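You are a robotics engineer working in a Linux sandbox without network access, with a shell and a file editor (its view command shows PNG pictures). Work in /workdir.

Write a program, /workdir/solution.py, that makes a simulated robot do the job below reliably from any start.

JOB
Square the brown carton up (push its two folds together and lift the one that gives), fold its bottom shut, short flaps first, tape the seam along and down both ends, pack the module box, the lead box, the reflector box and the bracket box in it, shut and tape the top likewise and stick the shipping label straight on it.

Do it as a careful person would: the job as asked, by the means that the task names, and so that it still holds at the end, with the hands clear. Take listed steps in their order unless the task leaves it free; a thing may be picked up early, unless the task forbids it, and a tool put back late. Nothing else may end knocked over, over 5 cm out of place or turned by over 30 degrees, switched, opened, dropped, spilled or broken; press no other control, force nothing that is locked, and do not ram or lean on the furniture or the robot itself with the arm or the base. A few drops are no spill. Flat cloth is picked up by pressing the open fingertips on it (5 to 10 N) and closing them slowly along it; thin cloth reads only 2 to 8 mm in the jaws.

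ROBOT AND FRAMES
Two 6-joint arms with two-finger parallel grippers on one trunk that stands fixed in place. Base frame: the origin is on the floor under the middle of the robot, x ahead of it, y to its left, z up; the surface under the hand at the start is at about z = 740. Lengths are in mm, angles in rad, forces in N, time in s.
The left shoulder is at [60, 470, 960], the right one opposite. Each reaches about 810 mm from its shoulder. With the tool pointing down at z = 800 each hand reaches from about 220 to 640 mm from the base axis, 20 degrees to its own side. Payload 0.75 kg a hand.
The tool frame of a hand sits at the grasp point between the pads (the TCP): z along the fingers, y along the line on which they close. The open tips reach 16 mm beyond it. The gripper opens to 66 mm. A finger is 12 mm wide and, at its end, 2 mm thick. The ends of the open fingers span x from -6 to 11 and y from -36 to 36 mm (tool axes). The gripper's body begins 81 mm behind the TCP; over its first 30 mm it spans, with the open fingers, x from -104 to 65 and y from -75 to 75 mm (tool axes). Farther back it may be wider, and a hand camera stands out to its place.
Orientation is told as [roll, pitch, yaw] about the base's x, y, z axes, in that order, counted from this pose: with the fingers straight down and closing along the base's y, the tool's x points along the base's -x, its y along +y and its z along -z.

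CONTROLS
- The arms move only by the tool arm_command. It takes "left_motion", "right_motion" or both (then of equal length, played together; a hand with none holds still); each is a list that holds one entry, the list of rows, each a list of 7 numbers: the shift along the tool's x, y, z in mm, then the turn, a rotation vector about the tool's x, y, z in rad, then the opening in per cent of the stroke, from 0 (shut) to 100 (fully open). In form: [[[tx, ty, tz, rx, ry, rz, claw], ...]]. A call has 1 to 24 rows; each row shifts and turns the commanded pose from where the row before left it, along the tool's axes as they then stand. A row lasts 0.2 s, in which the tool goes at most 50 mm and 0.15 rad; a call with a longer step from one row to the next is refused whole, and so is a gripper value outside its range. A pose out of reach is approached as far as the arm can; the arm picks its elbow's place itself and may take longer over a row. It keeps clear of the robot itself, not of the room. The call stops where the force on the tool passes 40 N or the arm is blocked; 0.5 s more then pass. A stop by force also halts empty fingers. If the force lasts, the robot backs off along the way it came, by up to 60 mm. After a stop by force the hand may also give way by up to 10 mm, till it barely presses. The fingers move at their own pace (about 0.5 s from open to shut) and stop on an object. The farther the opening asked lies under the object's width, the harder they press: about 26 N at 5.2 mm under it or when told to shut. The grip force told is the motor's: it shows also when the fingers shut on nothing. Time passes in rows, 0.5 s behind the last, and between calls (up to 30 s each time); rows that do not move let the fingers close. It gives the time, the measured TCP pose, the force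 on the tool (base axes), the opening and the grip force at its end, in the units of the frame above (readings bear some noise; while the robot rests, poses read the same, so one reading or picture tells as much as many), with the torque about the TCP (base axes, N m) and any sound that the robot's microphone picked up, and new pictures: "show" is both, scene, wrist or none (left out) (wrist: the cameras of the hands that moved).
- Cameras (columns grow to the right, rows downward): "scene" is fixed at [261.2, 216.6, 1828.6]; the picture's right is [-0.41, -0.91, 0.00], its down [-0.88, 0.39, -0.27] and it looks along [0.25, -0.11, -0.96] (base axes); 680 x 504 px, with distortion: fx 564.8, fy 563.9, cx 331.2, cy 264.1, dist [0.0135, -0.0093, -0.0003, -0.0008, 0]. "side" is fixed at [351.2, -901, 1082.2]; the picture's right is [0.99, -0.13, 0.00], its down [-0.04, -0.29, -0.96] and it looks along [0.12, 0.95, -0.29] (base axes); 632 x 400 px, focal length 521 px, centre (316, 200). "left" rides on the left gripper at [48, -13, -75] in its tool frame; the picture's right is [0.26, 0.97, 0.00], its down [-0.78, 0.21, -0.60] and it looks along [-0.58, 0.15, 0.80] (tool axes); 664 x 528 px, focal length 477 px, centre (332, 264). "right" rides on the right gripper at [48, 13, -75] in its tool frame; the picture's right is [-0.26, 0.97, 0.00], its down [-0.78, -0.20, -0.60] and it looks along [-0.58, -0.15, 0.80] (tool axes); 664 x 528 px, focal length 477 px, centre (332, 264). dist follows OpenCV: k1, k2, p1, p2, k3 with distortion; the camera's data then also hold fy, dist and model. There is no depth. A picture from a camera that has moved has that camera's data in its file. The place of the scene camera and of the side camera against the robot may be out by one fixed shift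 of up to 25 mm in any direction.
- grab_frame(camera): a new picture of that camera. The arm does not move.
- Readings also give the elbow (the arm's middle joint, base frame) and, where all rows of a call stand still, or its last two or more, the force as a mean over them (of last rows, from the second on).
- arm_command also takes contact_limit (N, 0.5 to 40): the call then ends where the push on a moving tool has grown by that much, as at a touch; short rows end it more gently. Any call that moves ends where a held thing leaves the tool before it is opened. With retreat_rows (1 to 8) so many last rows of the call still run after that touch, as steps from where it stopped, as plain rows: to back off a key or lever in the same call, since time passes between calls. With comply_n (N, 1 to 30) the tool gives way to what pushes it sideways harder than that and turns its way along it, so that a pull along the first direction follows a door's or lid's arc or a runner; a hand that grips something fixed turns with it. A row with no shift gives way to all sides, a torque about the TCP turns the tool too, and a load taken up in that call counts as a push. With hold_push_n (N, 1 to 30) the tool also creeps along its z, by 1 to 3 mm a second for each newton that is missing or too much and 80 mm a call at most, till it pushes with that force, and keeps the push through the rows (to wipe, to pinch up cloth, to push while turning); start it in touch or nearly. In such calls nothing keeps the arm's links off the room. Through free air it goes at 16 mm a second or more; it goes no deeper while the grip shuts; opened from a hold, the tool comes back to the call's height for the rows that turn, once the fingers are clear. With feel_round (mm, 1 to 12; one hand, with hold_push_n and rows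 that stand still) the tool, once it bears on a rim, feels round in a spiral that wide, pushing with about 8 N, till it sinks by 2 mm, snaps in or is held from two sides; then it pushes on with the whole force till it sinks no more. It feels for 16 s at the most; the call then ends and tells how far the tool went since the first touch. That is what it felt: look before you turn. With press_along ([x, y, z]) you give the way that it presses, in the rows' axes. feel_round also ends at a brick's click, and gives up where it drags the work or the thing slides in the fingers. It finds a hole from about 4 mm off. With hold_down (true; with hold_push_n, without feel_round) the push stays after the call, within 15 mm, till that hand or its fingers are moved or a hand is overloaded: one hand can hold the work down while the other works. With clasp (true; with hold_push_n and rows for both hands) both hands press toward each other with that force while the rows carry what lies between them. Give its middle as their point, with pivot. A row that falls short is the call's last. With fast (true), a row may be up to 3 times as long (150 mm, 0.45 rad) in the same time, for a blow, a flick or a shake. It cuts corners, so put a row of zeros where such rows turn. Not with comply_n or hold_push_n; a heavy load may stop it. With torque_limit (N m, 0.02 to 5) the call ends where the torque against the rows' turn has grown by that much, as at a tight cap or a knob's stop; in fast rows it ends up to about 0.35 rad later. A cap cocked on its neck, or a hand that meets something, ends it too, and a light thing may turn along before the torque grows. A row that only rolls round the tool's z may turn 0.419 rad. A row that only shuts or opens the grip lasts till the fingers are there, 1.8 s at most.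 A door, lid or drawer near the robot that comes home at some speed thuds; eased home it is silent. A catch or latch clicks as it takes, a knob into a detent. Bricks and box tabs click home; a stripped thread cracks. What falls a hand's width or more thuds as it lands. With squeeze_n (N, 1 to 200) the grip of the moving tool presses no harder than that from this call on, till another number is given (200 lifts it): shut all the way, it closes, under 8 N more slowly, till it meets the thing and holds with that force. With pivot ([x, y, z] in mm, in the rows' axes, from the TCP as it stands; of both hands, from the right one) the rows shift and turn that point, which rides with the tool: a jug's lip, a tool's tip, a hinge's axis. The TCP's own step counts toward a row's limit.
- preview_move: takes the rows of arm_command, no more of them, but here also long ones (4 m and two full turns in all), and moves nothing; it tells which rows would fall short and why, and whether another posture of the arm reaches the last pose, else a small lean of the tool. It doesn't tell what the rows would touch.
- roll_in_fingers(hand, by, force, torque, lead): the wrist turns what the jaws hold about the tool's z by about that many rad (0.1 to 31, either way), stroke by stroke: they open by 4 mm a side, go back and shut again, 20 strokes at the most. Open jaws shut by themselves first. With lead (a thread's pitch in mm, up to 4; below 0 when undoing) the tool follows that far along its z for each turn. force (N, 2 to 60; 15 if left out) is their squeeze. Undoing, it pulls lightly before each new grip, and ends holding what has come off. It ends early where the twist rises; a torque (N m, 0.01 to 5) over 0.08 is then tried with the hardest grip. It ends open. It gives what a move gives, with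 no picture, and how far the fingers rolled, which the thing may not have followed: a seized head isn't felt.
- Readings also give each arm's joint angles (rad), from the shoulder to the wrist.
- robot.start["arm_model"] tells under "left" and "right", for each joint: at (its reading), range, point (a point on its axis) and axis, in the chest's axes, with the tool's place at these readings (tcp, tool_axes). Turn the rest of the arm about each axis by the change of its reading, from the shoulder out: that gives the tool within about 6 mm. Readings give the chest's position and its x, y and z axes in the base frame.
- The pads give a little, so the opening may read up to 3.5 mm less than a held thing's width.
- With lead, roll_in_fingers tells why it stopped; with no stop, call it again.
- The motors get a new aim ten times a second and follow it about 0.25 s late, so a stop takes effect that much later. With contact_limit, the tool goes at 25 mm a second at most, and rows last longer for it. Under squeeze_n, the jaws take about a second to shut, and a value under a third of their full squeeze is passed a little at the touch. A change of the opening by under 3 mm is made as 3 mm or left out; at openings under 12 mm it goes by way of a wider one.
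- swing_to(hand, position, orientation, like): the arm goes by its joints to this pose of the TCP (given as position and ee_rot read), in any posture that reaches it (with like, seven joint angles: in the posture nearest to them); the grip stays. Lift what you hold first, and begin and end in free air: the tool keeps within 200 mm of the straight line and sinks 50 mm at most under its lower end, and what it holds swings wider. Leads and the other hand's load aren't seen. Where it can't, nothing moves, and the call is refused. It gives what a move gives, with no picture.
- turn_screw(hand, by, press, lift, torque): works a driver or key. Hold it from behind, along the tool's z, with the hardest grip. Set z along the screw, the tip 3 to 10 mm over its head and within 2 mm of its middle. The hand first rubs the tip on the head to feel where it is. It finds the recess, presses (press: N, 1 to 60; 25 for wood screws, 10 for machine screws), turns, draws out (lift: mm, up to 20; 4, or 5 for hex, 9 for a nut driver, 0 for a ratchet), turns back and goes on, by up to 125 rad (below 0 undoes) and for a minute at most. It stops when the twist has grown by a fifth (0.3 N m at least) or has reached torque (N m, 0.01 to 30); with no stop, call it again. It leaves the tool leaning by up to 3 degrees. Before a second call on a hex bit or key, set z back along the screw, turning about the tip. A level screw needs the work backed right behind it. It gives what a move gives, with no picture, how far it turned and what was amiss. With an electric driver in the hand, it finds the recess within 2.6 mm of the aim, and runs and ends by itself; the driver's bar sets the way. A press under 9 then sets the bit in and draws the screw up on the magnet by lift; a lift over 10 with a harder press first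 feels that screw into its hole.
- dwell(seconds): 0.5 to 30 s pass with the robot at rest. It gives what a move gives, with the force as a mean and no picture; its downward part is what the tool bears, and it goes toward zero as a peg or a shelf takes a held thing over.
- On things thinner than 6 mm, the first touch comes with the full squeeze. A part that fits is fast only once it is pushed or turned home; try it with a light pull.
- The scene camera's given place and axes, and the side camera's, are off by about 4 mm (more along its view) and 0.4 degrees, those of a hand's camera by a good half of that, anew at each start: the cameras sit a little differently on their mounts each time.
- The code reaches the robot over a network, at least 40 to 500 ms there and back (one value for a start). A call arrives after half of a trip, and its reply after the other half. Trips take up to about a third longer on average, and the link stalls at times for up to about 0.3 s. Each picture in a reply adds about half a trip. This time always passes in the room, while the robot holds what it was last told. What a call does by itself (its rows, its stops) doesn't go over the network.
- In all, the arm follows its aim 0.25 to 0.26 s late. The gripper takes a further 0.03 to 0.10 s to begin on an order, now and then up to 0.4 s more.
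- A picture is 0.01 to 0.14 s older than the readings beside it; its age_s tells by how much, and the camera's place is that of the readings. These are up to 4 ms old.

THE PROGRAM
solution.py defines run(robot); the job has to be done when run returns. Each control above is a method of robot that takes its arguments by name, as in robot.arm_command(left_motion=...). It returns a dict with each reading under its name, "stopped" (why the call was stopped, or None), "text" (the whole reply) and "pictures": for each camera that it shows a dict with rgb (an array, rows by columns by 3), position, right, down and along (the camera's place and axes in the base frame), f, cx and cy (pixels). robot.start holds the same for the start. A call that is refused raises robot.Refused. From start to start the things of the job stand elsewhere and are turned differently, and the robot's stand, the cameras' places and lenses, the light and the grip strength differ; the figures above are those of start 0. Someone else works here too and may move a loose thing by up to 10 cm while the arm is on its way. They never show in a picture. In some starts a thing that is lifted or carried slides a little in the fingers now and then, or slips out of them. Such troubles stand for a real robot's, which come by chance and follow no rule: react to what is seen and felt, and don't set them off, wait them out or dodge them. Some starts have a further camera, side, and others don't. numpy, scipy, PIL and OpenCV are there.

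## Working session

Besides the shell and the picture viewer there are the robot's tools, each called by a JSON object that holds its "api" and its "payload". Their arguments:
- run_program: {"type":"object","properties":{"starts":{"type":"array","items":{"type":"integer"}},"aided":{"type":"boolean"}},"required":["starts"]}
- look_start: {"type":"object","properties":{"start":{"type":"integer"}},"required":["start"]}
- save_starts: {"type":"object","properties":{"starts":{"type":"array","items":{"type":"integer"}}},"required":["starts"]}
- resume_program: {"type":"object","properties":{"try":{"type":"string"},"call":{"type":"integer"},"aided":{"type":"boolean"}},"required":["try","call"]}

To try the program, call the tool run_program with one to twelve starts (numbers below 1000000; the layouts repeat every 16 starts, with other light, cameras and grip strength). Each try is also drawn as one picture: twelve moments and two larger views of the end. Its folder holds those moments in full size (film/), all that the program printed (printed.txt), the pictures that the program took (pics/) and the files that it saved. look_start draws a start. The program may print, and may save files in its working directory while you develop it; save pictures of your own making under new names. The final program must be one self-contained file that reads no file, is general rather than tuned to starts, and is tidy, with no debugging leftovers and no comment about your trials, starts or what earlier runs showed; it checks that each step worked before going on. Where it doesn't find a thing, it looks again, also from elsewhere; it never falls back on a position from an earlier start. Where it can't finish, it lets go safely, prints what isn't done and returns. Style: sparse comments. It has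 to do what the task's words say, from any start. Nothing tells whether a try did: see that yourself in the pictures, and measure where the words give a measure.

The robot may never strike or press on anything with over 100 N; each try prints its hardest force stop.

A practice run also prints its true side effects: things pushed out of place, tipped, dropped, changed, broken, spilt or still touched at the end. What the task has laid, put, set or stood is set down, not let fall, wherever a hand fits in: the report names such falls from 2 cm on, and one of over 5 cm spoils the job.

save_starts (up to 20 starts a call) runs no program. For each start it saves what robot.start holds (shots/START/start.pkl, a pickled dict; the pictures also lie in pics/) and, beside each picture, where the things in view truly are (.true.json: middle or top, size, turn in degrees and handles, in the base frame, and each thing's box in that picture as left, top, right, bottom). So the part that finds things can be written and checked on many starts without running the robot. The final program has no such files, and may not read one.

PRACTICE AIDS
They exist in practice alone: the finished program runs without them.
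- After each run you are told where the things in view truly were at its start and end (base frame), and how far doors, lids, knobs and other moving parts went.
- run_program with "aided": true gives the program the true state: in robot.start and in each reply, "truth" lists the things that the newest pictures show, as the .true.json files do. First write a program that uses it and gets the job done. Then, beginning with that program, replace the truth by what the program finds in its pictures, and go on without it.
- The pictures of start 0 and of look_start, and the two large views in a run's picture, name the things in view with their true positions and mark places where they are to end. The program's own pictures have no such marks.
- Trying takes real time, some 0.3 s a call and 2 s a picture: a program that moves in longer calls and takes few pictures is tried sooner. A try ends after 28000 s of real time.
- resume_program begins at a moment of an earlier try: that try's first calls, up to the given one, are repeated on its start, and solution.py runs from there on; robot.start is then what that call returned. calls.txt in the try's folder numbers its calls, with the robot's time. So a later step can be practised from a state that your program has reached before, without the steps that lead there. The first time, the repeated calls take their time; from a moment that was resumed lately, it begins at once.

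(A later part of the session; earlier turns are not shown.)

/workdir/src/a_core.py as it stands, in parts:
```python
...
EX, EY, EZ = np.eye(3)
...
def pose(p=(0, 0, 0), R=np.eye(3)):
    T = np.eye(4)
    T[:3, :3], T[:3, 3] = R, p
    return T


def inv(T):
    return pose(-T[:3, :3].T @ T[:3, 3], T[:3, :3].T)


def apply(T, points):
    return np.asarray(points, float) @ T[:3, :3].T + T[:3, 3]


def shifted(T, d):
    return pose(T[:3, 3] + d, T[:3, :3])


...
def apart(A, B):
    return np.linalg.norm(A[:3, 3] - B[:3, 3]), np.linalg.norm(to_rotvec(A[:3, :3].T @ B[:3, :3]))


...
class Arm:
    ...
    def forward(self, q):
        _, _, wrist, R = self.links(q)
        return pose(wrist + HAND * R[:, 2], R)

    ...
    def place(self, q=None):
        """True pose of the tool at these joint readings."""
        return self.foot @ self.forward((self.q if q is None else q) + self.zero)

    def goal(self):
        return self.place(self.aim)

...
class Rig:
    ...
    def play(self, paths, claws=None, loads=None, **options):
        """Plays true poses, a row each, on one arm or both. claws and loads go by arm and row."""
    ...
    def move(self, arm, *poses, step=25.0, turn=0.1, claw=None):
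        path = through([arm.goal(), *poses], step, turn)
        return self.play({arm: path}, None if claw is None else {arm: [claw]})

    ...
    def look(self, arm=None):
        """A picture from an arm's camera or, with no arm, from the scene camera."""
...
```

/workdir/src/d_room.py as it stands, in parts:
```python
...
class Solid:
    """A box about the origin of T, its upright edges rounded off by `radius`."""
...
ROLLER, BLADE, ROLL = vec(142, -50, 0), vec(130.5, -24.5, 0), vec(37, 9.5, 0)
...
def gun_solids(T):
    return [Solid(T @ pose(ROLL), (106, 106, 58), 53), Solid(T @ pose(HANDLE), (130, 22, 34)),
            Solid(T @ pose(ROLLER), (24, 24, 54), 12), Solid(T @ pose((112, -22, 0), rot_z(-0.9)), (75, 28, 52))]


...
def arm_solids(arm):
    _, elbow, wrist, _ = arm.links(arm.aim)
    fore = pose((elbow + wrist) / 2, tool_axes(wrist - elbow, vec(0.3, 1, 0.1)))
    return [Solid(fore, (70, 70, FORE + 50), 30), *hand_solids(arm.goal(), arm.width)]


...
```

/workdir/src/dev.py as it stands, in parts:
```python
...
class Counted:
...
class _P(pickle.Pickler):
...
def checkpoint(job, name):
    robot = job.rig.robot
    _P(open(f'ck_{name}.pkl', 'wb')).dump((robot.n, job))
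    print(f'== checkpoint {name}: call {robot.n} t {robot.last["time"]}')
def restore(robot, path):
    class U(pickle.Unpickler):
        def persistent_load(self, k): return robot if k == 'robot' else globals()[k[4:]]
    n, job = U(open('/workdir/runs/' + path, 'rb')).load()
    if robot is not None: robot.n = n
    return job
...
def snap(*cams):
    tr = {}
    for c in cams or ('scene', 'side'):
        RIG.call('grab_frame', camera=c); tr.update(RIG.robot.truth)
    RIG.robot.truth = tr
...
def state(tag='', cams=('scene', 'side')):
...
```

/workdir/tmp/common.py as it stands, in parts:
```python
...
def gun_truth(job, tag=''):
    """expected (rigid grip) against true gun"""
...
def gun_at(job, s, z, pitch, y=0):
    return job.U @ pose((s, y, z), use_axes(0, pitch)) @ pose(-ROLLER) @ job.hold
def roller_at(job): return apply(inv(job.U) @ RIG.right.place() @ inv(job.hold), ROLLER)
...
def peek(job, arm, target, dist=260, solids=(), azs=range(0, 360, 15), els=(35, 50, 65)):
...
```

```bash
cd /workdir; cat tmp/e13.py tmp/e15.py tmp/e19.py tmp/e17.py tmp/e21.py tmp/e22.py tmp/e23.py
```

```text
class J:
    def solids(self): return self.S
def locate_flat(rig, arm, frame, solids):
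    q = survey_postures(arm, frame, 8)
    q = min(q, key=lambda q: np.abs(q - arm.aim).sum())
    travel(rig, arm, q, solids); rig.call('dwell', seconds=0.5)
    view = rig.look(arm)
    P, found, n = match_flat(view, frame, (80, 50, 30, 16, 8, 6))
    def moved(v): return nudged(frame, vec(v[0], v[1], 0, 0, 0, v[2] / 100))
    fit = least_squares(lambda v: ((view.project(apply(moved(v), P)) - found) * n).sum(1), np.zeros(3), loss='soft_l1')
    print('located', fit.x, np.sqrt(np.mean(fit.fun ** 2)))
    return moved(fit.x)
def run(robot):
    global RIG
    robot = Counted(robot); old = restore(robot, '008_start13/ck_cal.pkl'); RIG = rig = old.rig
    job = J(); job.rig = rig; F = job.frame = old.frame
    L, R = rig.left, rig.right
    snap('scene', 'side'); job.off = F[:3, 3] - vec(425, 55, 740); job.S = true_solids(job.off)
    G = shifted(F, vec(35, 15, 0)); slide_flat(job, F, G); rig.grip(L, 66); rig.grip(R, 66); park(rig, R)
    F = job.frame = locate_flat(rig, L, G, job.S); snap('scene'); angles()
    checkpoint(job, 'slid')
    (pin, deep), ql = plan_pin(job, F); (x, lift), qr = plan_lift(job, F); print(pin[0][:, 2], pin[1], x, lift[0][:, 2], lift[1])

    travel(rig, L, ql, job.S); travel(rig, R, qr, job.S)
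    zl, zr = feel_table(rig, F, {L: (-138, -24, pin), R: (x, -268, lift)}); print('table', zl, zr)
    rig.move(R, held_at(F, (x, -266, zr + 1), lift), held_at(F, (x, -254, zr + 0.5), lift), step=3); seat = tip_of(R, lift[1], F); print(seat)
    rig.move(L, held_at(F, (-138, -24, zl + 8), pin), held_at(F, (-133, -24, zl + 6.5), pin), step=4); rig.settle(L, within=0.8); print(tip_of(L, pin[1], F))
    rig.move(L, held_at(F, (-119, -24, zl + 5), pin), step=3); print(tip_of(L, pin[1], F))
    rig.move(L, held_at(F, (-119, -24, zl + 1), pin), step=2); press(rig, L, 12 * EZ, pin[1]); print(tip_of(L, pin[1], F)); snap('left', 'side'); angles()
    def arc(a, extra=0): return held_at(F, seat + swung(a) + (0, extra, 0), lift)
    rig.play({R: [arc(a, min(1, a / 6)) for a in np.arange(3, 17.1, 1)]}); snap('side', 'left'); angles('stage 1'); report(R); report(L)
    rig.play({R: [arc(a, 1) for a in np.arange(15, 5.9, -3)]}); snap('side'); angles('lowered')
    rig.loads['left'] = (); rig.move(L, L.goal() @ pose((0, 0, -65)), step=12); rig.grip(L, 0); snap('side'); angles('unpinned')
    rig.move(L, held_at(F, (-138, -24, zl + 8), deep), step=8); rig.settle(L); snap('left')
    rig.move(L, held_at(F, (-116, -24, zl + 6), deep), held_at(F, (-116, -24, zl + 1), deep), step=3); press(rig, L, 12 * EZ, deep[1]); print(tip_of(L, deep[1], F)); snap('left', 'side'); angles('deep')
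    job.x, job.lift, job.seat = x, lift, seat
    checkpoint(job, 'deep')
    for a, b in [(6, 30), (30, 60), (60, 90)]:
        rig.play({R: [arc(t, np.interp(t, [6, 30], [1, 3])) for t in np.arange(a + 2, b + .1, 2)]}); snap('side'); angles(f'push {b}'); report(R); report(L)
    checkpoint(job, 'ninety')
    for a, b in [(90, 60), (60, 110), (110, 70)]:
        rig.play({R: [arc(p, 3) for p in np.linspace(a, b, 2 + abs(a - b) // 4)[1:]]}); snap('side'); angles(f'to {b}')
class J:
    def solids(self): return self.S
def lifter(a, d=13):
    t, s = rad(a), rad(max(a, 42))
    return vec(0, -110 - 150 * np.cos(t) + d * np.cos(s), max(0, 150 * np.sin(t) - d * np.sin(s)))
def run(robot):
    global RIG
    robot = Counted(robot); job = restore(robot, '030_start13/ck_slid.pkl'); RIG = rig = job.rig
    F = job.frame; L, R = rig.left, rig.right
    job.S += gun_solids(pose(vec(454, -310, 769) + job.off))
    def st(t): return lower_finger(lean(0, t), 1, 0)[0], vec(3, -2.25, 16)
    pin = st(30)
    ql = posture_for(L, [held_at(F, (-136, -24, 50), pin), held_at(F, (-126, -24, 0), pin), held_at(F, (-120, -24, 0), st(45))])[1]
    x = -105; lift = lower_finger(lean(90, 42), 1)
    def arc(a, z=0): return held_at(F, lifter(a) + (x, 0, z), lift)
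    P = [held_at(F, (x, -268, 70), lift)] + [arc(a) for a in range(2, 110, 10)]
    sp, qr = posture_for(R, P); print(sp, room(P, HAND_POINTS, job.S))
    rig.grip(L, 0)
    travel(rig, L, ql, job.S); travel(rig, R, qr, job.S)
    zl, zr = feel_table(rig, F, {L: (-138, -24, pin), R: (x, -268, lift)}); print('table', zl, zr)
    rig.move(L, held_at(F, (-138, -24, zl + 8), pin), held_at(F, (-135, -24, zl + 6), pin), step=4); rig.settle(L, within=0.8)
    rig.move(L, held_at(F, (-125, -24, zl + 5.5), pin), step=2); print(tip_of(L, pin[1], F))
    rig.move(L, held_at(F, (-123.5, -24, zl + 2), pin), step=1.5); press(rig, L, 14 * EZ, pin[1]); print(tip_of(L, pin[1], F))
    rig.move(R, held_at(F, (x, -266, zr + 0.5), lift), arc(2, zr), step=2); print(tip_of(R, lift[1], F)); snap('left', 'side'); angles()
    rig.play({R: [arc(a, zr) for a in np.arange(3, 15.1, 1)]}); snap('side', 'left'); angles('stage 1'); report(R); print(tip_of(L, pin[1], F))
    job.x, job.lift, job.zr, job.pin, job.zl = x, lift, zr, pin, zl
    checkpoint(job, 'one')
    rig.move(L, held_at(F, (-112, -24, zl + 2), st(36)), held_at(F, (-110, -24, zl + 2), st(45)), step=2, turn=0.03); print(tip_of(L, pin[1], F)); snap('side', 'left'); angles('deep')
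    for a, b in [(15, 30), (30, 60), (60, 90)]:
        rig.play({R: [arc(t, zr) for t in np.arange(a + 1, b + .1, 2)]}); snap('side'); angles(f'push {b}'); report(R); print(tip_of(L, pin[1], F))
    checkpoint(job, 'ninety')
    for a, b in [(90, 60), (60, 104), (104, 70)]:
        rig.play({R: [arc(p, zr) for p in np.linspace(a, b, 2 + abs(a - b) // 4)[1:]]}); snap('side'); angles(f'to {b}')
class J:
    def solids(self): return self.S
def lifter(a, d=13):
    t, s = rad(a), rad(max(a, 42))
    return vec(0, -110 - 150 * np.cos(t) + d * np.cos(s), max(0, 150 * np.sin(t) - d * np.sin(s)))
def run(robot):
    global RIG
    robot = Counted(robot); job = restore(robot, '033_start13/ck_one.pkl'); RIG = rig = job.rig
    F = job.frame; L, R = rig.left, rig.right; zl = job.zl
    def st(t): return lower_finger(lean(0, t), 1, 0)[0], vec(3, -2.25, 16)
    def arc(a, d=13): return held_at(F, lifter(a, d) + (job.x, 0, job.zr), job.lift)
    def tip(): return tip_of(L, job.pin[1], F)
    rig.play({R: [arc(a) for a in range(16, 25, 1)]}); state(f'24 {tip()}', ('side',))
    rig.loads['left'] = [(9 * EZ, job.pin[1])]
    rig.move(L, held_at(F, (-122, -24, zl + 2), st(47)), step=2, turn=0.03); state(f'rolled {tip()}', ('side',))
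    rig.play({R: [arc(a) for a in range(26, 113, 3)]}); state(f'112 {tip()}', ('side',))
    rig.play({R: [arc(a) for a in range(106, 62, -6)]})
    rig.loads['left'] = (); H = L.goal()
    rig.move(L, shifted(H, vec(0, 0, 8)), step=4); state(f'up {tip()}', ('side',)); rig.move(L, shifted(H, vec(-15, 0, 14)), step=8); state(f'unpinned {tip()}', ('side',))
    keep('x', 0); checkpoint(job, 'unpinned')
class J:
    def solids(self): return self.S
def lifter(a, d=13):
    t, s = rad(a), rad(max(a, 42))
    return vec(0, -110 - 150 * np.cos(t) + d * np.cos(s), max(0, 150 * np.sin(t) - d * np.sin(s)))
def run(robot):
    global RIG
    robot = Counted(robot); job = restore(robot, '041_start13/ck_unpinned.pkl'); RIG = rig = job.rig
    F = job.frame; L, R = rig.left, rig.right
    def arc(a, d=13): return held_at(F, lifter(a, d) + (job.x, 0, job.zr), job.lift)
    rig.play({R: [arc(a) for a in range(60, 40, -5)] })
    rig.move(R, shifted(R.goal(), vec(0, -45, -5)), shifted(R.goal(), vec(0, -90, 90)), step=15)
    rig.move(L, shifted(L.goal(), vec(-12, 0, 20)), shifted(L.goal(), vec(-12, 0, 150)), step=20); rig.grip(L, 66)
    park(rig, R); state('released')
    th = rad(46); back = F @ pose((0, -150 * np.cos(th), 150 * np.sin(th) + 3))
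    tube = [Solid(F @ pose((0, -50, 55)), (253, 330, 110))]
    S = F @ pose((-40, -40, 128.5), rot_y(np.pi / 2)) @ pose((0, 50, -55))
    opts = []
    for az in (-10, -20, -30):
        for up in (1, -1):
            G = pose((-106, 20, 0), tool_axes(lean(az, 90), up * EZ)); g = inv(F) @ back @ G
            A = nudged(back @ G, np.r_[0, 0, 0, F[:3, 1] * rad(12)]); P = [A @ pose((0, 0, -50)), A] + [shifted(blend(F @ pose((0, -50, 55)), S @ pose((0, -50, 55)), t) @ pose((0, 50, -55)), (20 * np.sin(np.pi * t) ** .5 + 45 * np.sin(np.pi * t)) * EZ) @ g for t in np.linspace(0, 1, 13)[2:-1]] + [S @ g]
            if 0: print(az, up, posture_for(L, P)[0], room(P, HAND_POINTS, job.S + [PLATE, TOP]), room(P, HAND_POINTS, [PLATE]))
            opts.append((abs(az + 30) / 40, P, P))
    P, q = choose(L, opts, HAND_POINTS, job.S + [TOP])
    travel(rig, L, q, job.S + tube); rig.move(L, P[1], step=15); snap('side', 'left'); print('width', rig.grip(L, 0)); state('pinched')
    rig.move(L, *P[2:], step=15, turn=0.08); state('stood'); rig.grip(L, 50); rig.move(L, L.goal() @ pose((0, 0, -80))); rig.grip(L, 66)
    park(rig, L); state()
    job.stood = S
    checkpoint(job, 'stood')
class J:
    def solids(self): return self.S
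def corner_pose(centre, psi, th, side, out, w=40, z=160, tilt=65):
    t = rad(th); A = vec(-75 * np.sin(t), 110 + 75 * np.cos(t), 0); az = th / 2 - 90
    b = vec(np.cos(rad(az)), np.sin(rad(az)), 0)
    p = A + b * (w / 2 / np.tan(t / 2) - 3.4 / np.sin(t / 2) - 2.5 - out) + z * EZ
    U = planar(*centre, rad(psi) + (0 if side > 0 else np.pi))
    return fingertip(U, p, lean(az, tilt), np.cross(b, EZ))
def flap_pose(U, side, a, out=0, r=56, tilt=32, up=1, half=111.7, z=173):
    t = rad(a); p = vec(0, half - r * np.sin(t) + (1.7 + out) * np.cos(t), z + r * np.cos(t) + (1.7 + out) * np.sin(t))
    R = tool_axes(lean(-90, tilt), up * EY)
    return held_at(U @ pose(R=rot_z(0 if side > 0 else np.pi)), p, (R, vec(3, 0, 16) + R.T @ vec(0, -np.cos(t), -np.sin(t)) * (0, 2.2, 0)))
def run(robot):
    global RIG
    robot = Counted(robot); job = restore(robot, '042_start13/ck_stood.pkl'); RIG = rig = job.rig
    L, R = rig.left, rig.right
    c0 = vec(411, 18) + job.off[:2]; c1 = vec(400, 0)
    def where(th): return c0 + (c1 - c0) * np.clip((th - 58) / 40, 0, 1), np.interp(th, [58, 127], [-1, -30])
    tube = [Solid(planar(*c0, 0) @ pose((0, 0, 127)), (140, 310, 254))]
    for arm in rig.arms:
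        P = [corner_pose(*where(58), 58, arm.side, 50)] + [corner_pose(*where(t), t, arm.side, 0) for t in range(58, 130, 10)]
        rig.grip(arm, 40); travel(rig, arm, posture_for(arm, P)[1], job.S + tube)
    def go(path): rig.play({a: through([a.goal()] + [corner_pose(c, psi, t, a.side, out) for c, psi, t, out in path], 99, 9) for a in rig.arms})
    go([(*where(58), 58, o) for o in range(42, -1, -7)])
    go([(*where(t), t, 0) for t in np.linspace(61, 128, 20)] + [(c1, -30, 128, 0)] * 2); state('128', ('side',))
    go([(c1, -30 + (128 - t) * 0.2, t, 0) for t in range(124, 83, -4)] + [(c1, -21, 84, 20)]); C, th = state('rest')
    U = job.U = planar(*(C[:2, 3] + job.off[:2]), np.arctan2(-C[0, 1], C[1, 1]))
    tube = [Solid(U @ pose((0, 0, 127)), (160, 230, 254))]
    go([(c1, -21, 84, 50)])
    ups = {}
    for arm in rig.arms:
        ups[arm], q = choose(arm, [(0, [flap_pose(U, arm.side, 0, 25, up=up)] + [flap_pose(U, arm.side, a, up=up) for a in range(0, 121, 15)], up) for up in (1, -1)], SHUT_POINTS, job.S)
        rig.grip(arm, 0); travel(rig, arm, q, job.S + tube)
    job.ups = [ups[L], ups[R]]
    checkpoint(job, 'square')
    def fold(path): rig.play({a: [flap_pose(U, a.side, t, out, up=ups[a]) for t, out in path] for a in rig.arms})
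    fold([(0, o) for o in (18, 12, 6, 2, 0)] + [(t, 0) for t in range(4, 46, 4)]); state('45', ('side',)); report(L); report(R)
    at = 45
    for top in (90, 115):
        fold([(t, 0) for t in range(at, top + 1, 5)]); state(f'{top}', ('side', 'scene')); report(L); report(R)
        at = top - 70; fold([(t, 0) for t in range(top, at, -7)]); state('rest', ('side',)); rig.call('dwell', seconds=20); state('rest 20', ('side',))
def run(robot):
    global RIG
    robot = Counted(robot); job = restore(robot, '044_start13/ck_square.pkl'); RIG = rig = job.rig
    L, R = rig.left, rig.right; U = job.U; ups = dict(zip(rig.arms, job.ups))
    def fold(path): rig.play({a: [flap_pose(U, a.side, t, out, up=ups[a], tilt=np.interp(t, [90, 150], [32, 12]), r=np.interp(t, [90, 150], [56, 50])) for t, out in path] for a in rig.arms})
    fold([(0, o) for o in (18, 12, 6, 2, 0)]); at = 0
    for top, wait in ((100, 0), (100, 30), (125, 0), (140, 0), (140, 0), (140, 30)):
        fold([(t, 0) for t in range(at, top + 1, 5)])
        if wait: rig.call('dwell', seconds=wait)
        state(f'{top} {wait}', ('side',) if wait or top < 140 else ('side', 'left', 'scene'))
        at = 40; fold([(t, 0) for t in range(top, at, -10)]); state('   rest', ('side',))
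    snap('scene', 'left')
    checkpoint(job, 'short')
def run(robot):
    global RIG
    robot = Counted(robot); job = restore(robot, '045_start13/ck_short.pkl'); RIG = rig = job.rig
    L, R = rig.left, rig.right; U = job.U
    rig.play({a: line(a.goal(), shifted(a.goal(), vec(0, 30 * a.side, 90))) for a in rig.arms})
    tube = [Solid(U @ pose((0, 0, 127)), (160, 230, 254))]
    inw = {L: 0, R: 180}; Rs = {}
    def P(arm, a, Rm, out=0): return push_pose(U, inw[arm], 76.7, 177, a, Rm, out)
    for arm, azs in ((R, (110, 100)), (L, (-70, -60))):
        opts = []
        for az in azs:
            for roll in (0, 180, 45, -45, 135, -135):
                Rm = axes_for(az, 45, roll)
                opts.append((abs(np.sin(rad(roll))) + abs(az - azs[0]) / 30, [P(arm, 0, Rm, 25)] + [P(arm, a, Rm) for a in range(0, 91, 15)], (Rm, az, roll)))
        (Rs[arm], *tag), q = choose(arm, opts, SHUT_POINTS, job.S); print(arm.name, tag)
        travel(rig, arm, q, job.S + tube)
    def fold(path): rig.play({a: [P(a, t, Rs[a], out) for t, out in path] for a in rig.arms})
    fold([(0, o) for o in (18, 12, 6, 2, 0)]); at = 0
    for top in (20, 40, 60, 90):
        fold([(t, 0) for t in range(at, top + 1, 4)] + [(top, 0)]); state(f'{top}', ('side', 'scene')); at = top; report(L); report(R)
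    job.Rs = [Rs[L], Rs[R]]; checkpoint(job, 'long')
    fold([(t, 0) for t in range(90, 20, -8)]); state('rest', ('side', 'scene'))
    fold([(t, 0) for t in range(20, 95, 6)]); rig.call('dwell', seconds=30); rig.call('dwell', seconds=30); rig.call('dwell', seconds=30); state('held', ('side', 'scene'))
    fold([(t, 0) for t in range(90, 20, -8)]); state('rest', ('side', 'scene'))
```

```bash
cd /workdir; ls runs/054_start13/pics/*.png | tail -14; cat runs/054_start13/printed.txt | tail -30; ls runs/056_start13/pics/*.png | tail -12; ls runs/056_start13 runs/056_start13/film; cat tmp/m.py; cat build.sh
```

```text
runs/054_start13/pics/381_scene.png
runs/054_start13/pics/386_side.png
runs/054_start13/pics/387_scene.png
runs/054_start13/pics/398_side.png
runs/054_start13/pics/399_scene.png
runs/054_start13/pics/404_side.png
runs/054_start13/pics/405_scene.png
runs/054_start13/pics/407_side.png
runs/054_start13/pics/415_left.png
runs/054_start13/pics/416_scene.png
runs/054_start13/pics/417_side.png
   #320 arm_command: heard: rip
in [-121.    -1.   165.2] lag 50.0 [-4.4, 17.6, -8.2] [0.6, 0.41, -0.05]
   #321 arm_command: heard: rip
down [-118.8   -1.5  106.6] lag 20.0 [-3.0, -0.5, -0.1] [0.41, 0.69, 0.2]
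 [323] gun c(in expected) [ 0.6 -2.6 -0.5] tilt 90 exp 90 droop -2.7 pry -2.7 w 22.3
 [323] mid [391.    6.  866.3] axis [   0    0 -100] yaw 46 th 88 bb=90 bt=-1 fb=90 lb=90 rb=90
== checkpoint down: call 323 t 599.5
35 [-115.3   -8.2   67.2] lag 91.0 [-2.6, 30.7, -20.0] [0.68, 0.49, -0.23]
stopped: stopped in row 1 (right hand): the arm was blocked; the commanded pose is now the measured one
42 [-117.1   -8.8   64.7] lag 0.0 [0.0, 2.2, -2.2] [0.2, 0.08, 0.0]
   #326 arm_command: heard: snap
stopped: stopped in row 4 (right hand): the force on the tool passed its limit at 40 N (the readings are from after the stop); the commanded pose is now the measured one
48 [-104.2  -16.3   35.6] lag 0.0 [-0.4, -10.6, -1.6] [0.09, 0.25, 0.18]
stopped: stopped in row 4 (right hand): the force on the tool passed its limit at 40 N (the readings are from after the stop); the commanded pose is now the measured one
52 [-102.1  -19.7   20.2] lag 0.0 [-0.2, -2.0, -1.4] [0.19, 0.24, 0.17]
56 [-116.6    5.2  127.6] lag 25.0 [0.7, 13.0, -7.2] [0.25, 0.08, -0.12]
60 [-119.5    4.9  127.5] lag 25.0 [0.5, 13.7, -6.8] [0.21, 0.1, -0.2]
65 [-120.6    5.3  128.7] lag 24.0 [0.5, 12.7, -6.7] [0.2, 0.14, -0.18]
70 [-121.4    6.5  129.7] lag 24.0 [1.1, 11.6, -6.9] [0.18, 0.12, -0.09]
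75 [-122.7    6.   131.2] lag 23.0 [0.3, 12.8, -7.7] [0.24, 0.05, -0.21]
80 [-124.6    6.2  132.7] lag 23.0 [2.0, 11.5, -7.0] [0.18, 0.08, -0.1]
 [335] gun c(in expected) [ 1.6 -0.9 -0.6] tilt 91 exp 91 droop -1.0 pry -1.3 w 21.8
 [335] mid [411.3 -13.2 866.3] axis [   0    0 -100] yaw 46 th 88 bb=90 bt=-1 fb=90 lb=90 rb=90
away 10 [-149.     3.   132.3] lag 4.0 [-1.0, -9.7, -2.5] [-0.03, 0.14, 0.18]
away 20 [-158.8    3.5  127.2] lag 4.0 [-1.2, -9.4, -2.9] [-0.02, 0.17, 0.18]
away 40 [-178.6    4.2  117.3] lag 3.0 [-0.6, -10.5, -2.4] [-0.04, 0.12, 0.22]
away 60 [-199.7    4.1  108.1] lag 3.0 [-0.3, -10.6, -2.8] [0.03, 0.13, 0.18]
 [353] mid [411.4 -13.  866.3] axis [   0    0 -100] yaw 46 th 88 bb=90 bt=-1 fb=90 ft=2 lb=90 lt=1
== checkpoint cut: call 353 t 632.2
runs/056_start13/pics/382_scene.png
runs/056_start13/pics/387_side.png
runs/056_start13/pics/395_side.png
runs/056_start13/pics/400_side.png
runs/056_start13/pics/402_side.png
runs/056_start13/pics/411_left.png
runs/056_start13/pics/412_scene.png
runs/056_start13/pics/413_side.png
runs/056_start13:
calls.txt
ck_cut.pkl
ck_down.pkl
film
film.png
pics
printed.txt
solution.py

runs/056_start13/film:
00_591s.png
01_591s.png
02_591s.png
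03_591s.png
04_591s.png
05_623s.png
06_623s.png
07_626s.png
08_626s.png
09_626s.png
10_626s.png
11_626s.png
import sys, cv2, numpy as np, glob
# usage: m.py cols scale files...
cols=int(sys.argv[1]); sc=float(sys.argv[2]); fs=sys.argv[3:]
ims=[]
for f in fs:
    crop=None
    if ':' in f: f,c=f.split(':'); crop=[int(v) for v in c.split(',')]
    im=cv2.imread(f)
    if crop: im=im[crop[1]:crop[3],crop[0]:crop[2]]
    im=cv2.resize(im,None,fx=sc,fy=sc,interpolation=cv2.INTER_AREA if sc<1 else cv2.INTER_CUBIC)
    cv2.putText(im,f.split('/')[-1][:-4],(3,14),0,0.5,(0,255,255),1)
    ims.append(im)
H=max(i.shape[0] for i in ims); W=max(i.shape[1] for i in ims)
ims=[cv2.copyMakeBorder(i,0,H-i.shape[0],0,W-i.shape[1],0) for i in ims]
while len(ims)%cols: ims.append(np.zeros_like(ims[0]))
cv2.imwrite('/workdir/tmp/m.png',np.vstack([np.hstack(ims[i:i+cols]) for i in range(0,len(ims),cols)]))
#!/bin/bash
# usage: build.sh [extra dev file]
cd /workdir; cat src/[a-z]_*.py > solution.py
if [ -n "$1" ]; then cat src/dev.py "$@" >> solution.py; fi
python3 -m py_compile solution.py
```

```bash
cd /workdir; python3 tmp/m.py 3 0.7 runs/054_start13/pics/415_left.png runs/056_start13/pics/387_side.png runs/056_start13/pics/395_side.png runs/056_start13/pics/400_side.png runs/056_start13/pics/402_side.png runs/056_start13/pics/412_scene.png
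```

```text
(no output)
```

View /workdir/tmp/m.png

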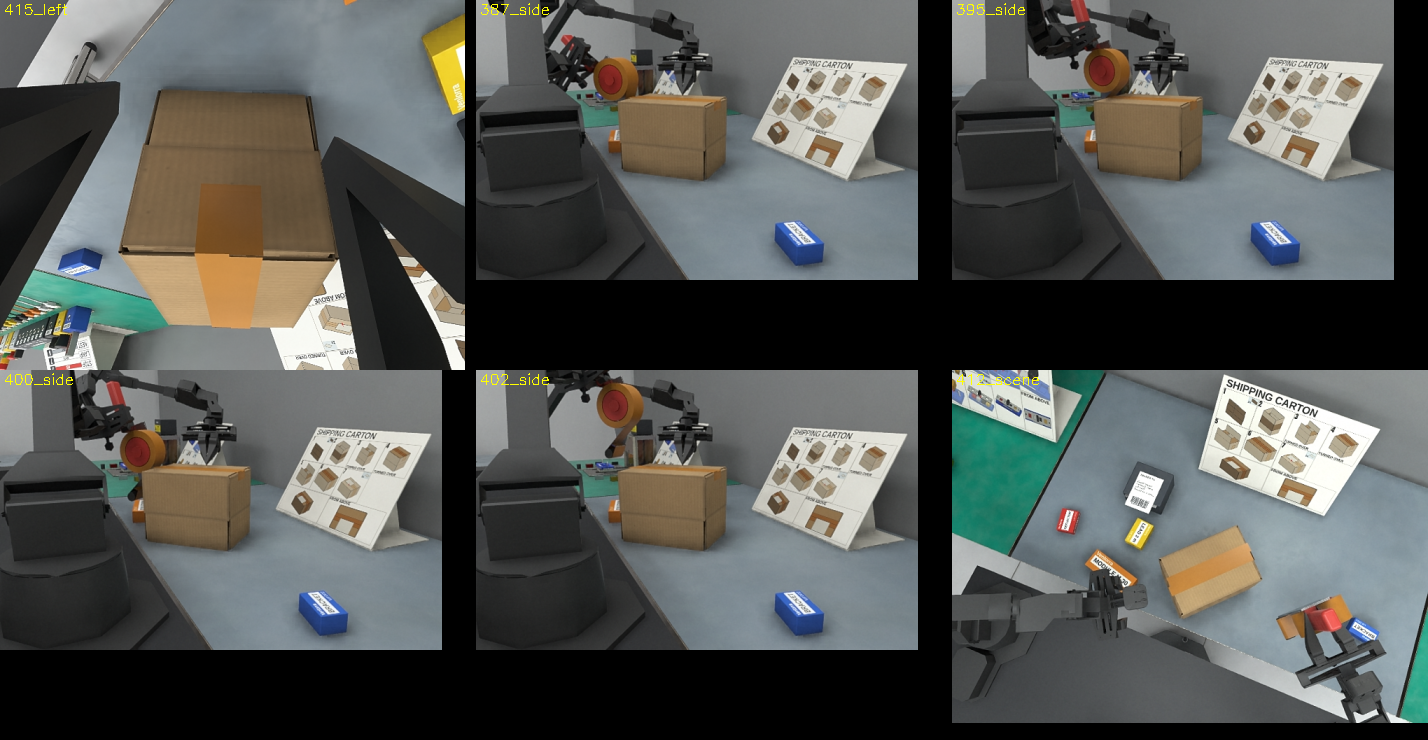

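```bash
cd /workdir
cat > tmp/e33.py <<'E'
def run(robot):
    global RIG
    robot = Counted(robot); job = restore(robot, '052_start13/ck_edge.pkl'); RIG = rig = job.rig
    L, R = rig.left, rig.right; U = job.U
    tip = apply(inv(job.hold), ROLLER); E, Z = 113.4, 178.7; tube = [Solid(U @ pose((0, 0, 90)), (230, 160, 180))]
    def tell(tag): print(tag, roller_at(job), 'lag', apart(R.told, R.forward(R.q))[0].round(), robot.last['right_contact_force'], robot.last['right_ft_torque'])
    def push(P, f, point=tip): rig.play({R: P}, loads={R: [[(-U[:3, 0] * f, point)]] * len(P)})
    p = 38
    rig.move(R, gun_at(job, -E - 24, Z + 8, p), gun_at(job, -E - 20, Z - 10, p), step=4, turn=0.05)
    push([gun_at(job, -E - 14, Z - 11, p)], 2); push([gun_at(job, -E - 10, Z - 12, p)] * 2, 6); tell('in')
    push([gun_at(job, -E - 10, z, p) for z in np.linspace(Z - 16, Z - 62, 8)], 6); tell('down')
    rig.move(R, gun_at(job, -E - 20, Z - 58, p), step=3); tell('off')
    H = L.goal(); q0 = L.aim.copy()
    rig.loads['left'] = (); rig.move(L, shifted(L.goal(), 10 * EZ), step=4); rig.move(L, shifted(L.goal(), 40 * EZ))
    G = gun_solids(R.place() @ inv(job.hold))
    peek(job, L, apply(U, (-E, 0, 140)), 200, job.S + tube + G + arm_solids(R), (-90, -105, -75), (20, 35))
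    checkpoint(job, 'watch')
    for k, (s, z, p) in enumerate([(20, 58, 48), (22, 58, 58), (22, 64, 58), (22, 80, 58), (22, 100, 58)]):
        rig.move(R, gun_at(job, -E - s, Z - z, p), step=6); tell(k); rig.look(L)
    state()
E
./build.sh tmp/common.py tmp/e33.py
```

```text
(no output)
```

{"api": "resume_program", "payload": {"try": "052_start13", "call": 317, "aided": true}}

```text
start 13: the program ran to its end; ended at 619 s after 25 calls; force stops 0; side effects: wp gun is still touched; picture: runs/057_start13/film.png
truly, at the start (base frame, mm): brown carton middle [425.0, 55.0, 742.0], turned -90.0 degrees; module box middle [305.0, 272.0, 758.0], turned -105.0 degrees; brown carton inside top [380.0, 55.0, 818.0], turned -90.0 degrees; lead box middle [445.0, 244.0, 755.0], turned 174.0 degrees; reflector box middle [401.0, 463.0, 751.0], turned 10.0 degrees; bracket box middle [419.0, -461.0, 756.0], turned 79.0 degrees; shipping label middle [555.0, 270.0, 815.0], turned -90.0 degrees; brown carton back bottom flap middle [336.0, -95.0, 751.0], turned to 0.0 degrees (shut 90.0, open 0.0); brown carton front bottom flap middle [336.0, 55.0, 742.0], turned to 0.0 degrees (shut 90.0, open 0.0); brown carton right bottom flap middle [340.0, -130.0, 744.0], turned to -0.0 degrees (shut 90.0, open 0.0); brown carton left bottom flap middle [340.0, 90.0, 748.0], turned to 0.0 degrees (shut 90.0, open 0.0); label feeder middle [581.0, 270.0, 777.0], turned -90.0 degrees; brown carton back wall middle [425.0, -95.0, 751.0], turned to 178.0 degrees (shut 90.0, open 0.0); brown carton right wall middle [425.0, -130.0, 744.0], turned to 2.0 degrees (shut 90.0, open 0.0); brown carton left wall middle [425.0, 90.0, 748.0], turned to 2.0 degrees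 (shut 90.0, open 0.0); brown carton back top flap middle [514.0, -95.0, 751.0], turned to 0.0 degrees (shut 90.0, open 0.0)
truly, at the end (base frame, mm): brown carton middle [349.0, -60.0, 866.0], turned -45.0 degrees; module box middle [305.0, 272.0, 758.0], turned -105.0 degrees; brown carton inside top [403.0, -6.0, 911.0], turned -45.0 degrees; lead box middle [445.0, 244.0, 755.0], turned 174.0 degrees; reflector box middle [401.0, 463.0, 751.0], turned 10.0 degrees; bracket box middle [419.0, -461.0, 756.0], turned 79.0 degrees; shipping label middle [555.0, 270.0, 815.0], turned -90.0 degrees; red tape gun middle [271.0, 124.0, 963.0], turned -49.0 degrees; brown carton left wall middle [325.0, 71.0, 866.0], turned to 87.8 degrees (shut 90.0, open 0.0); brown carton left bottom flap middle [351.0, 43.0, 913.0], turned to 90.0 degrees (shut 90.0, open 0.0); brown carton left top flap middle [325.0, 71.0, 782.0], turned to -1.0 degrees (shut 90.0, open 0.0); brown carton back bottom flap middle [434.0, 18.0, 917.0], turned to 90.3 degrees (shut 90.0, open 0.0); brown carton back wall middle [461.0, 45.0, 866.0], turned to 92.2 degrees (shut 90.0, open 0.0); brown carton front bottom flap middle [376.0, -33.0, 917.0], turned to 90.1 degrees (shut 90.0, open 0.0); brown carton back top flap middle [461.0, 45.0, 778.0], turned to -0.6 degrees (shut 90.0, open 0.0); brown carton front top flap middle [350.0, -60.0, 778.0], turned to 1.4 degrees (shut 90.0, open 0.0)
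truly, parts that move: brown carton back bottom flap turns from 90 (shut) to 0 (open) degrees: 0 at the start, 0 to 90.3 on the way, 90.3 at the end; brown carton front bottom flap turns from 90 (shut) to 0 (open) degrees: 0 at the start, 0 to 90.2 on the way, 90.1 at the end; brown carton right bottom flap turns from 90 (shut) to 0 (open) degrees: -0 at the start, -0 to 90 on the way, 90 at the end; brown carton left bottom flap turns from 90 (shut) to 0 (open) degrees: 0 at the start, 0 to 90 on the way, 90 at the end; brown carton back wall turns from 90 (shut) to 0 (open) degrees: 178 at the start, 92.1 to 178 on the way, 92.2 at the end; brown carton right wall turns from 90 (shut) to 0 (open) degrees: 2 at the start, 2 to 87.9 on the way, 87.9 at the end; brown carton left wall turns from 90 (shut) to 0 (open) degrees: 2 at the start, 2 to 87.9 on the way, 87.8 at the end; brown carton back top flap turns from 90 (shut) to 0 (open) degrees: 0 at the start, -0.9 to 0 on the way, -0.6 at the end
in [-119.2    0.6  161.8] lag 48.0 [-2.4, 10.7, -7.7] [0.57, 0.49, 0.17]
down [-116.9   -0.5  116. ] lag 16.0 [-2.4, 4.8, -0.7] [0.44, 0.69, 0.17]
off [-132.8   -2.   121. ] lag 20.0 [0.7, -13.8, -2.6] [0.31, 0.05, -0.13]
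== checkpoint watch: call 330 t 609.9
0 [-133.    -2.1  117.1] lag 46.0 [-0.6, 14.4, -7.7] [0.26, 0.08, -0.21]
1 [-135.1   -2.9  115.5] lag 46.0 [-0.2, 12.7, -7.5] [0.26, 0.11, -0.21]
2 [-134.    -1.1  113.9] lag 14.0 [-0.1, 1.6, -0.5] [0.05, 0.3, 0.14]
3 [-134.7    0.2  100.9] lag 11.0 [0.5, 2.7, -0.2] [0.06, 0.35, 0.13]
   #339 arm_command: heard: snap
4 [-134.3   -0.2   78.6] lag 14.0 [-0.2, 0.7, -0.3] [0.01, 0.32, 0.13]
 [342] mid [404.8  -7.5 866.3] axis [   0    0 -100] yaw 45 th 88 bb=90 bt=-1 fb=90 ft=1 lb=90 lt=-1
```

```bash
cd /workdir; ls runs/057_start13/pics/*_left.png | tail -6; python3 tmp/m.py 3 0.7 $(ls runs/057_start13/pics/*_left.png | tail -6)
```

```text
runs/057_start13/pics/395_left.png
runs/057_start13/pics/397_left.png
runs/057_start13/pics/399_left.png
runs/057_start13/pics/401_left.png
runs/057_start13/pics/403_left.png
runs/057_start13/pics/405_left.png
```

View /workdir/tmp/m.png

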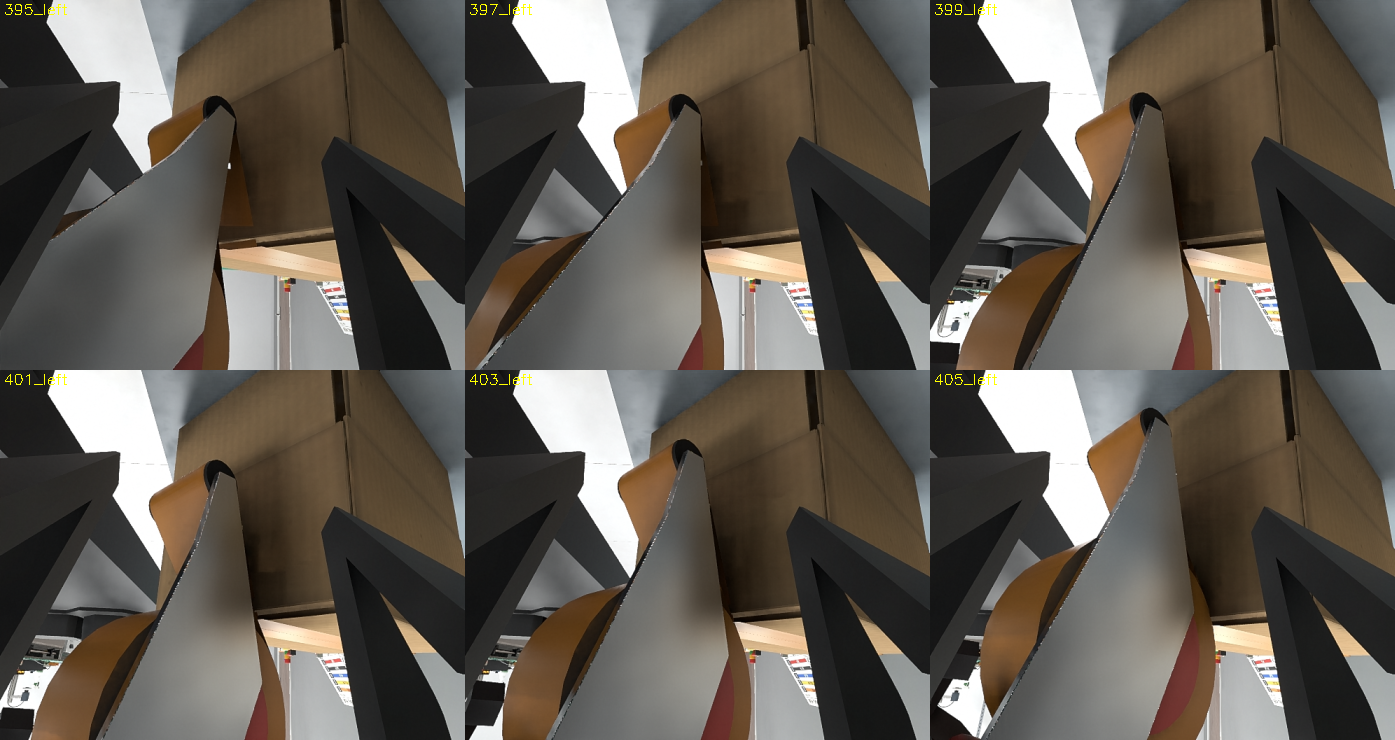

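```bash
cd /workdir; python3 - <<'E'
import cv2,numpy as np
ims=[]
for n in (395,397,405):
    im=cv2.imread(f'runs/057_start13/pics/{n}_left.png')[20:400,200:520].astype(float)
    ims.append(cv2.resize(np.clip(255*(im/255)**0.6*1.2,0,255).astype(np.uint8)[::-1,::-1],None,fx=1.5,fy=1.5,interpolation=cv2.INTER_CUBIC))
cv2.imwrite('tmp/m.png',np.hstack(ims))
E
```

```text
(no output)
```

View /workdir/tmp/m.png

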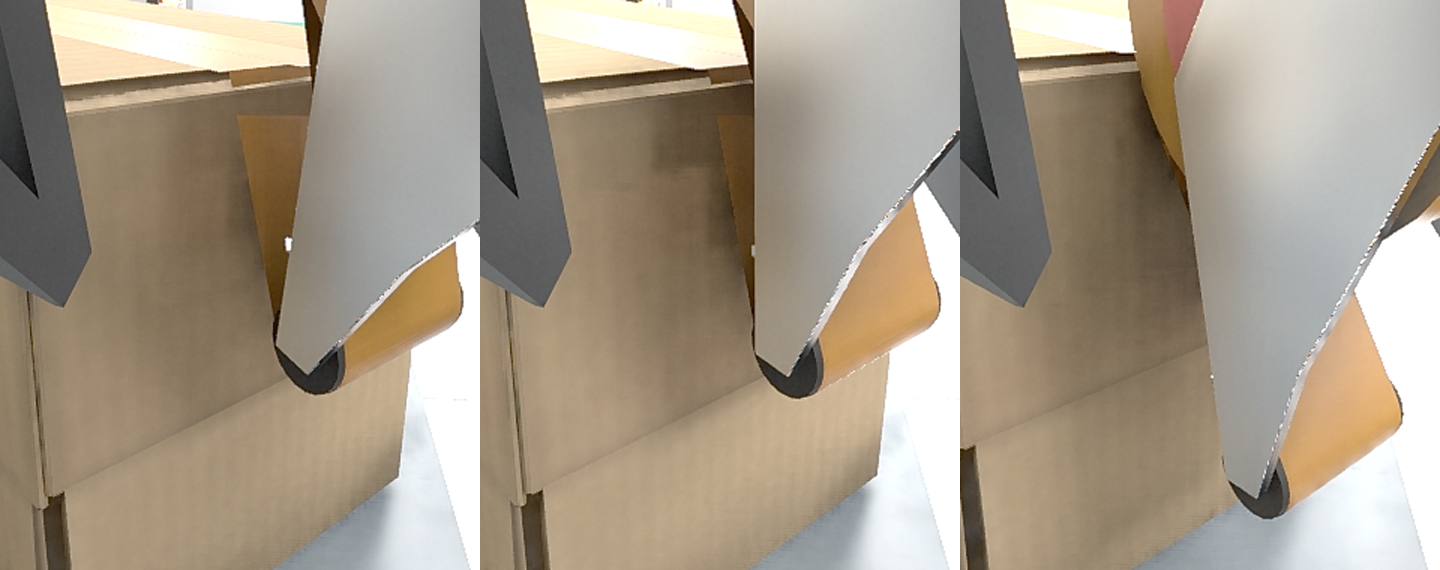

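```bash
cd /workdir; cat > tmp/e34.py <<'E'
def run(robot):
    global RIG
    robot = Counted(robot); job = restore(robot, '052_start13/ck_edge.pkl'); RIG = rig = job.rig
    L, R = rig.left, rig.right; U = job.U
    tip = apply(inv(job.hold), ROLLER); E, Z = 113.4, 178.7; tube = [Solid(U @ pose((0, 0, 90)), (230, 160, 180))]
    def tell(tag): print(tag, roller_at(job), 'lag', apart(R.told, R.forward(R.q))[0].round(), robot.last['right_contact_force'], robot.last['right_ft_torque'])
    def push(P, f, point=tip): rig.play({R: P}, loads={R: [[(-U[:3, 0] * f, point)]] * len(P)})
    p = 37
    rig.move(R, gun_at(job, -E - 24, Z + 8, p), gun_at(job, -E - 20, Z - 10, p), step=4, turn=0.05)
    push([gun_at(job, -E - 14, Z - 11, p)], 2); push([gun_at(job, -E - 6, Z - 12, p)] * 2, 9); tell('in')
    push([gun_at(job, -E - 4, z, p) for z in np.linspace(Z - 16, Z - 58, 12)], 9); tell('down'); snap('side'); gun_truth(job); state('', ())
    rig.move(R, gun_at(job, -E - 20, Z - 56, p), step=3); tell('off')
    rig.loads['left'] = (); rig.move(L, shifted(L.goal(), 10 * EZ), step=4); rig.move(L, shifted(L.goal(), 40 * EZ))
    G = gun_solids(R.place() @ inv(job.hold))
    peek(job, L, apply(U, (-E, 0, 140)), 200, job.S + tube + G + arm_solids(R), (-90, -105, -75), (20, 35))
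    for k, (s, z, p) in enumerate([(32, 56, 48), (40, 56, 60), (42, 62, 70), (42, 75, 70), (42, 90, 70), (70, 90, 70)]):
        rig.move(R, gun_at(job, -E - s, Z - z, p), step=6); tell(k); rig.look(L)
    state()
E
./build.sh tmp/common.py tmp/e34.py
```

```text
(no output)
```

{"api": "resume_program", "payload": {"try": "052_start13", "call": 317, "aided": true}}

```text
start 13: the program ran to its end; ended at 622 s after 28 calls; force stops 0; side effects: wp gun is still touched; picture: runs/058_start13/film.png
truly, at the start (base frame, mm): brown carton middle [425.0, 55.0, 742.0], turned -90.0 degrees; module box middle [305.0, 272.0, 758.0], turned -105.0 degrees; brown carton inside top [380.0, 55.0, 818.0], turned -90.0 degrees; lead box middle [445.0, 244.0, 755.0], turned 174.0 degrees; reflector box middle [401.0, 463.0, 751.0], turned 10.0 degrees; bracket box middle [419.0, -461.0, 756.0], turned 79.0 degrees; shipping label middle [555.0, 270.0, 815.0], turned -90.0 degrees; brown carton back bottom flap middle [336.0, -95.0, 751.0], turned to 0.0 degrees (shut 90.0, open 0.0); brown carton front bottom flap middle [336.0, 55.0, 742.0], turned to 0.0 degrees (shut 90.0, open 0.0); brown carton right bottom flap middle [340.0, -130.0, 744.0], turned to -0.0 degrees (shut 90.0, open 0.0); brown carton left bottom flap middle [340.0, 90.0, 748.0], turned to 0.0 degrees (shut 90.0, open 0.0); label feeder middle [581.0, 270.0, 777.0], turned -90.0 degrees; brown carton back wall middle [425.0, -95.0, 751.0], turned to 178.0 degrees (shut 90.0, open 0.0); brown carton right wall middle [425.0, -130.0, 744.0], turned to 2.0 degrees (shut 90.0, open 0.0); brown carton left wall middle [425.0, 90.0, 748.0], turned to 2.0 degrees (shut 90.0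, open 0.0); brown carton back top flap middle [514.0, -95.0, 751.0], turned to 0.0 degrees (shut 90.0, open 0.0)
truly, at the end (base frame, mm): brown carton middle [348.0, -59.0, 866.0], turned -44.0 degrees; module box middle [305.0, 272.0, 758.0], turned -105.0 degrees; brown carton inside top [401.0, -4.0, 911.0], turned -44.0 degrees; lead box middle [445.0, 244.0, 755.0], turned 174.0 degrees; reflector box middle [401.0, 463.0, 751.0], turned 10.0 degrees; bracket box middle [419.0, -461.0, 756.0], turned 79.0 degrees; shipping label middle [555.0, 270.0, 815.0], turned -90.0 degrees; red tape gun middle [259.0, 135.0, 975.0], turned -47.0 degrees; brown carton left wall middle [322.0, 72.0, 866.0], turned to 87.9 degrees (shut 90.0, open 0.0); brown carton left bottom flap middle [349.0, 44.0, 913.0], turned to 90.0 degrees (shut 90.0, open 0.0); brown carton left top flap middle [322.0, 72.0, 782.0], turned to -0.9 degrees (shut 90.0, open 0.0); brown carton back bottom flap middle [432.0, 20.0, 917.0], turned to 90.3 degrees (shut 90.0, open 0.0); brown carton back wall middle [458.0, 48.0, 866.0], turned to 92.1 degrees (shut 90.0, open 0.0); brown carton front bottom flap middle [374.0, -32.0, 917.0], turned to 90.2 degrees (shut 90.0, open 0.0); brown carton back top flap middle [458.0, 48.0, 778.0], turned to -0.4 degrees (shut 90.0, open 0.0); brown carton front top flap middle [349.0, -59.0, 778.0], turned to 1.4 degrees (shut 90.0, open 0.0)
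truly, parts that move: brown carton back bottom flap turns from 90 (shut) to 0 (open) degrees: 0 at the start, 0 to 90.3 on the way, 90.3 at the end; brown carton front bottom flap turns from 90 (shut) to 0 (open) degrees: 0 at the start, 0 to 90.2 on the way, 90.2 at the end; brown carton right bottom flap turns from 90 (shut) to 0 (open) degrees: -0 at the start, -0 to 90 on the way, 90 at the end; brown carton left bottom flap turns from 90 (shut) to 0 (open) degrees: 0 at the start, 0 to 90 on the way, 90 at the end; brown carton back wall turns from 90 (shut) to 0 (open) degrees: 178 at the start, 92.1 to 178 on the way, 92.1 at the end; brown carton right wall turns from 90 (shut) to 0 (open) degrees: 2 at the start, 2 to 87.9 on the way, 87.9 at the end; brown carton left wall turns from 90 (shut) to 0 (open) degrees: 2 at the start, 2 to 87.9 on the way, 87.9 at the end; brown carton back top flap turns from 90 (shut) to 0 (open) degrees: 0 at the start, -0.9 to 0 on the way, -0.4 at the end
   #320 arm_command: heard: rip
in [-107.9    2.4  162.3] lag 49.0 [-3.0, 17.1, -6.9] [0.59, 0.71, 0.02]
   #321 arm_command: heard: rip
down [-104.2    1.4  119.6] lag 19.0 [-4.7, 6.7, -0.8] [0.66, 0.68, 0.03]
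 [322] gun c(in expected) [ 2.2 -6.7  0.1] tilt 90 exp 90 droop -1.9 pry -8.2 w 23.7
 [322] mid [391.    5.8 866.3] axis [   0    0 -100] yaw 46 th 88 bb=90 bt=-1 fb=90 lb=90 rb=90
off [-133.6   -0.6  123.7] lag 19.0 [-0.3, -13.2, -3.7] [0.27, 0.04, -0.16]
0 [-144.3   -0.1  119.8] lag 47.0 [0.5, 14.5, -7.7] [0.24, 0.13, -0.21]
1 [-153.3   -1.3  118.3] lag 46.0 [-0.4, 13.6, -7.0] [0.26, 0.14, -0.21]
2 [-157.1   -0.3  112.7] lag 44.0 [-0.1, 12.7, -6.0] [0.12, 0.22, -0.01]
3 [-158.8    3.2  111.4] lag 8.0 [-0.6, 3.7, 2.5] [0.01, 0.35, 0.11]
4 [-158.4    0.2   90.2] lag 12.0 [-1.4, 2.5, 0.6] [-0.03, 0.37, 0.09]
   #342 arm_command: heard: snap
5 [-184.    -1.1   88.2] lag 21.0 [-0.9, -10.9, -2.3] [0.02, 0.18, 0.17]
 [345] mid [402.9  -5.4 866.3] axis [   0    0 -100] yaw 46 th 88 bb=90 bt=-0 fb=90 ft=1 lb=90 lt=-1
```

```bash
cd /workdir; python3 - <<'E'
import cv2,numpy as np,glob
ims=[]
for f in sorted(glob.glob('runs/058_start13/pics/*_left.png'))[-7:]:
    im=cv2.imread(f)[20:400,130:470].astype(float)
    ims.append(np.clip(255*(im/255)**0.6*1.2,0,255).astype(np.uint8)[::-1,::-1])
ims.append(0*ims[0])
cv2.imwrite('tmp/m.png',np.vstack([np.hstack(ims[:4]),np.hstack(ims[4:])]))
E
```

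```text
(no output)
```

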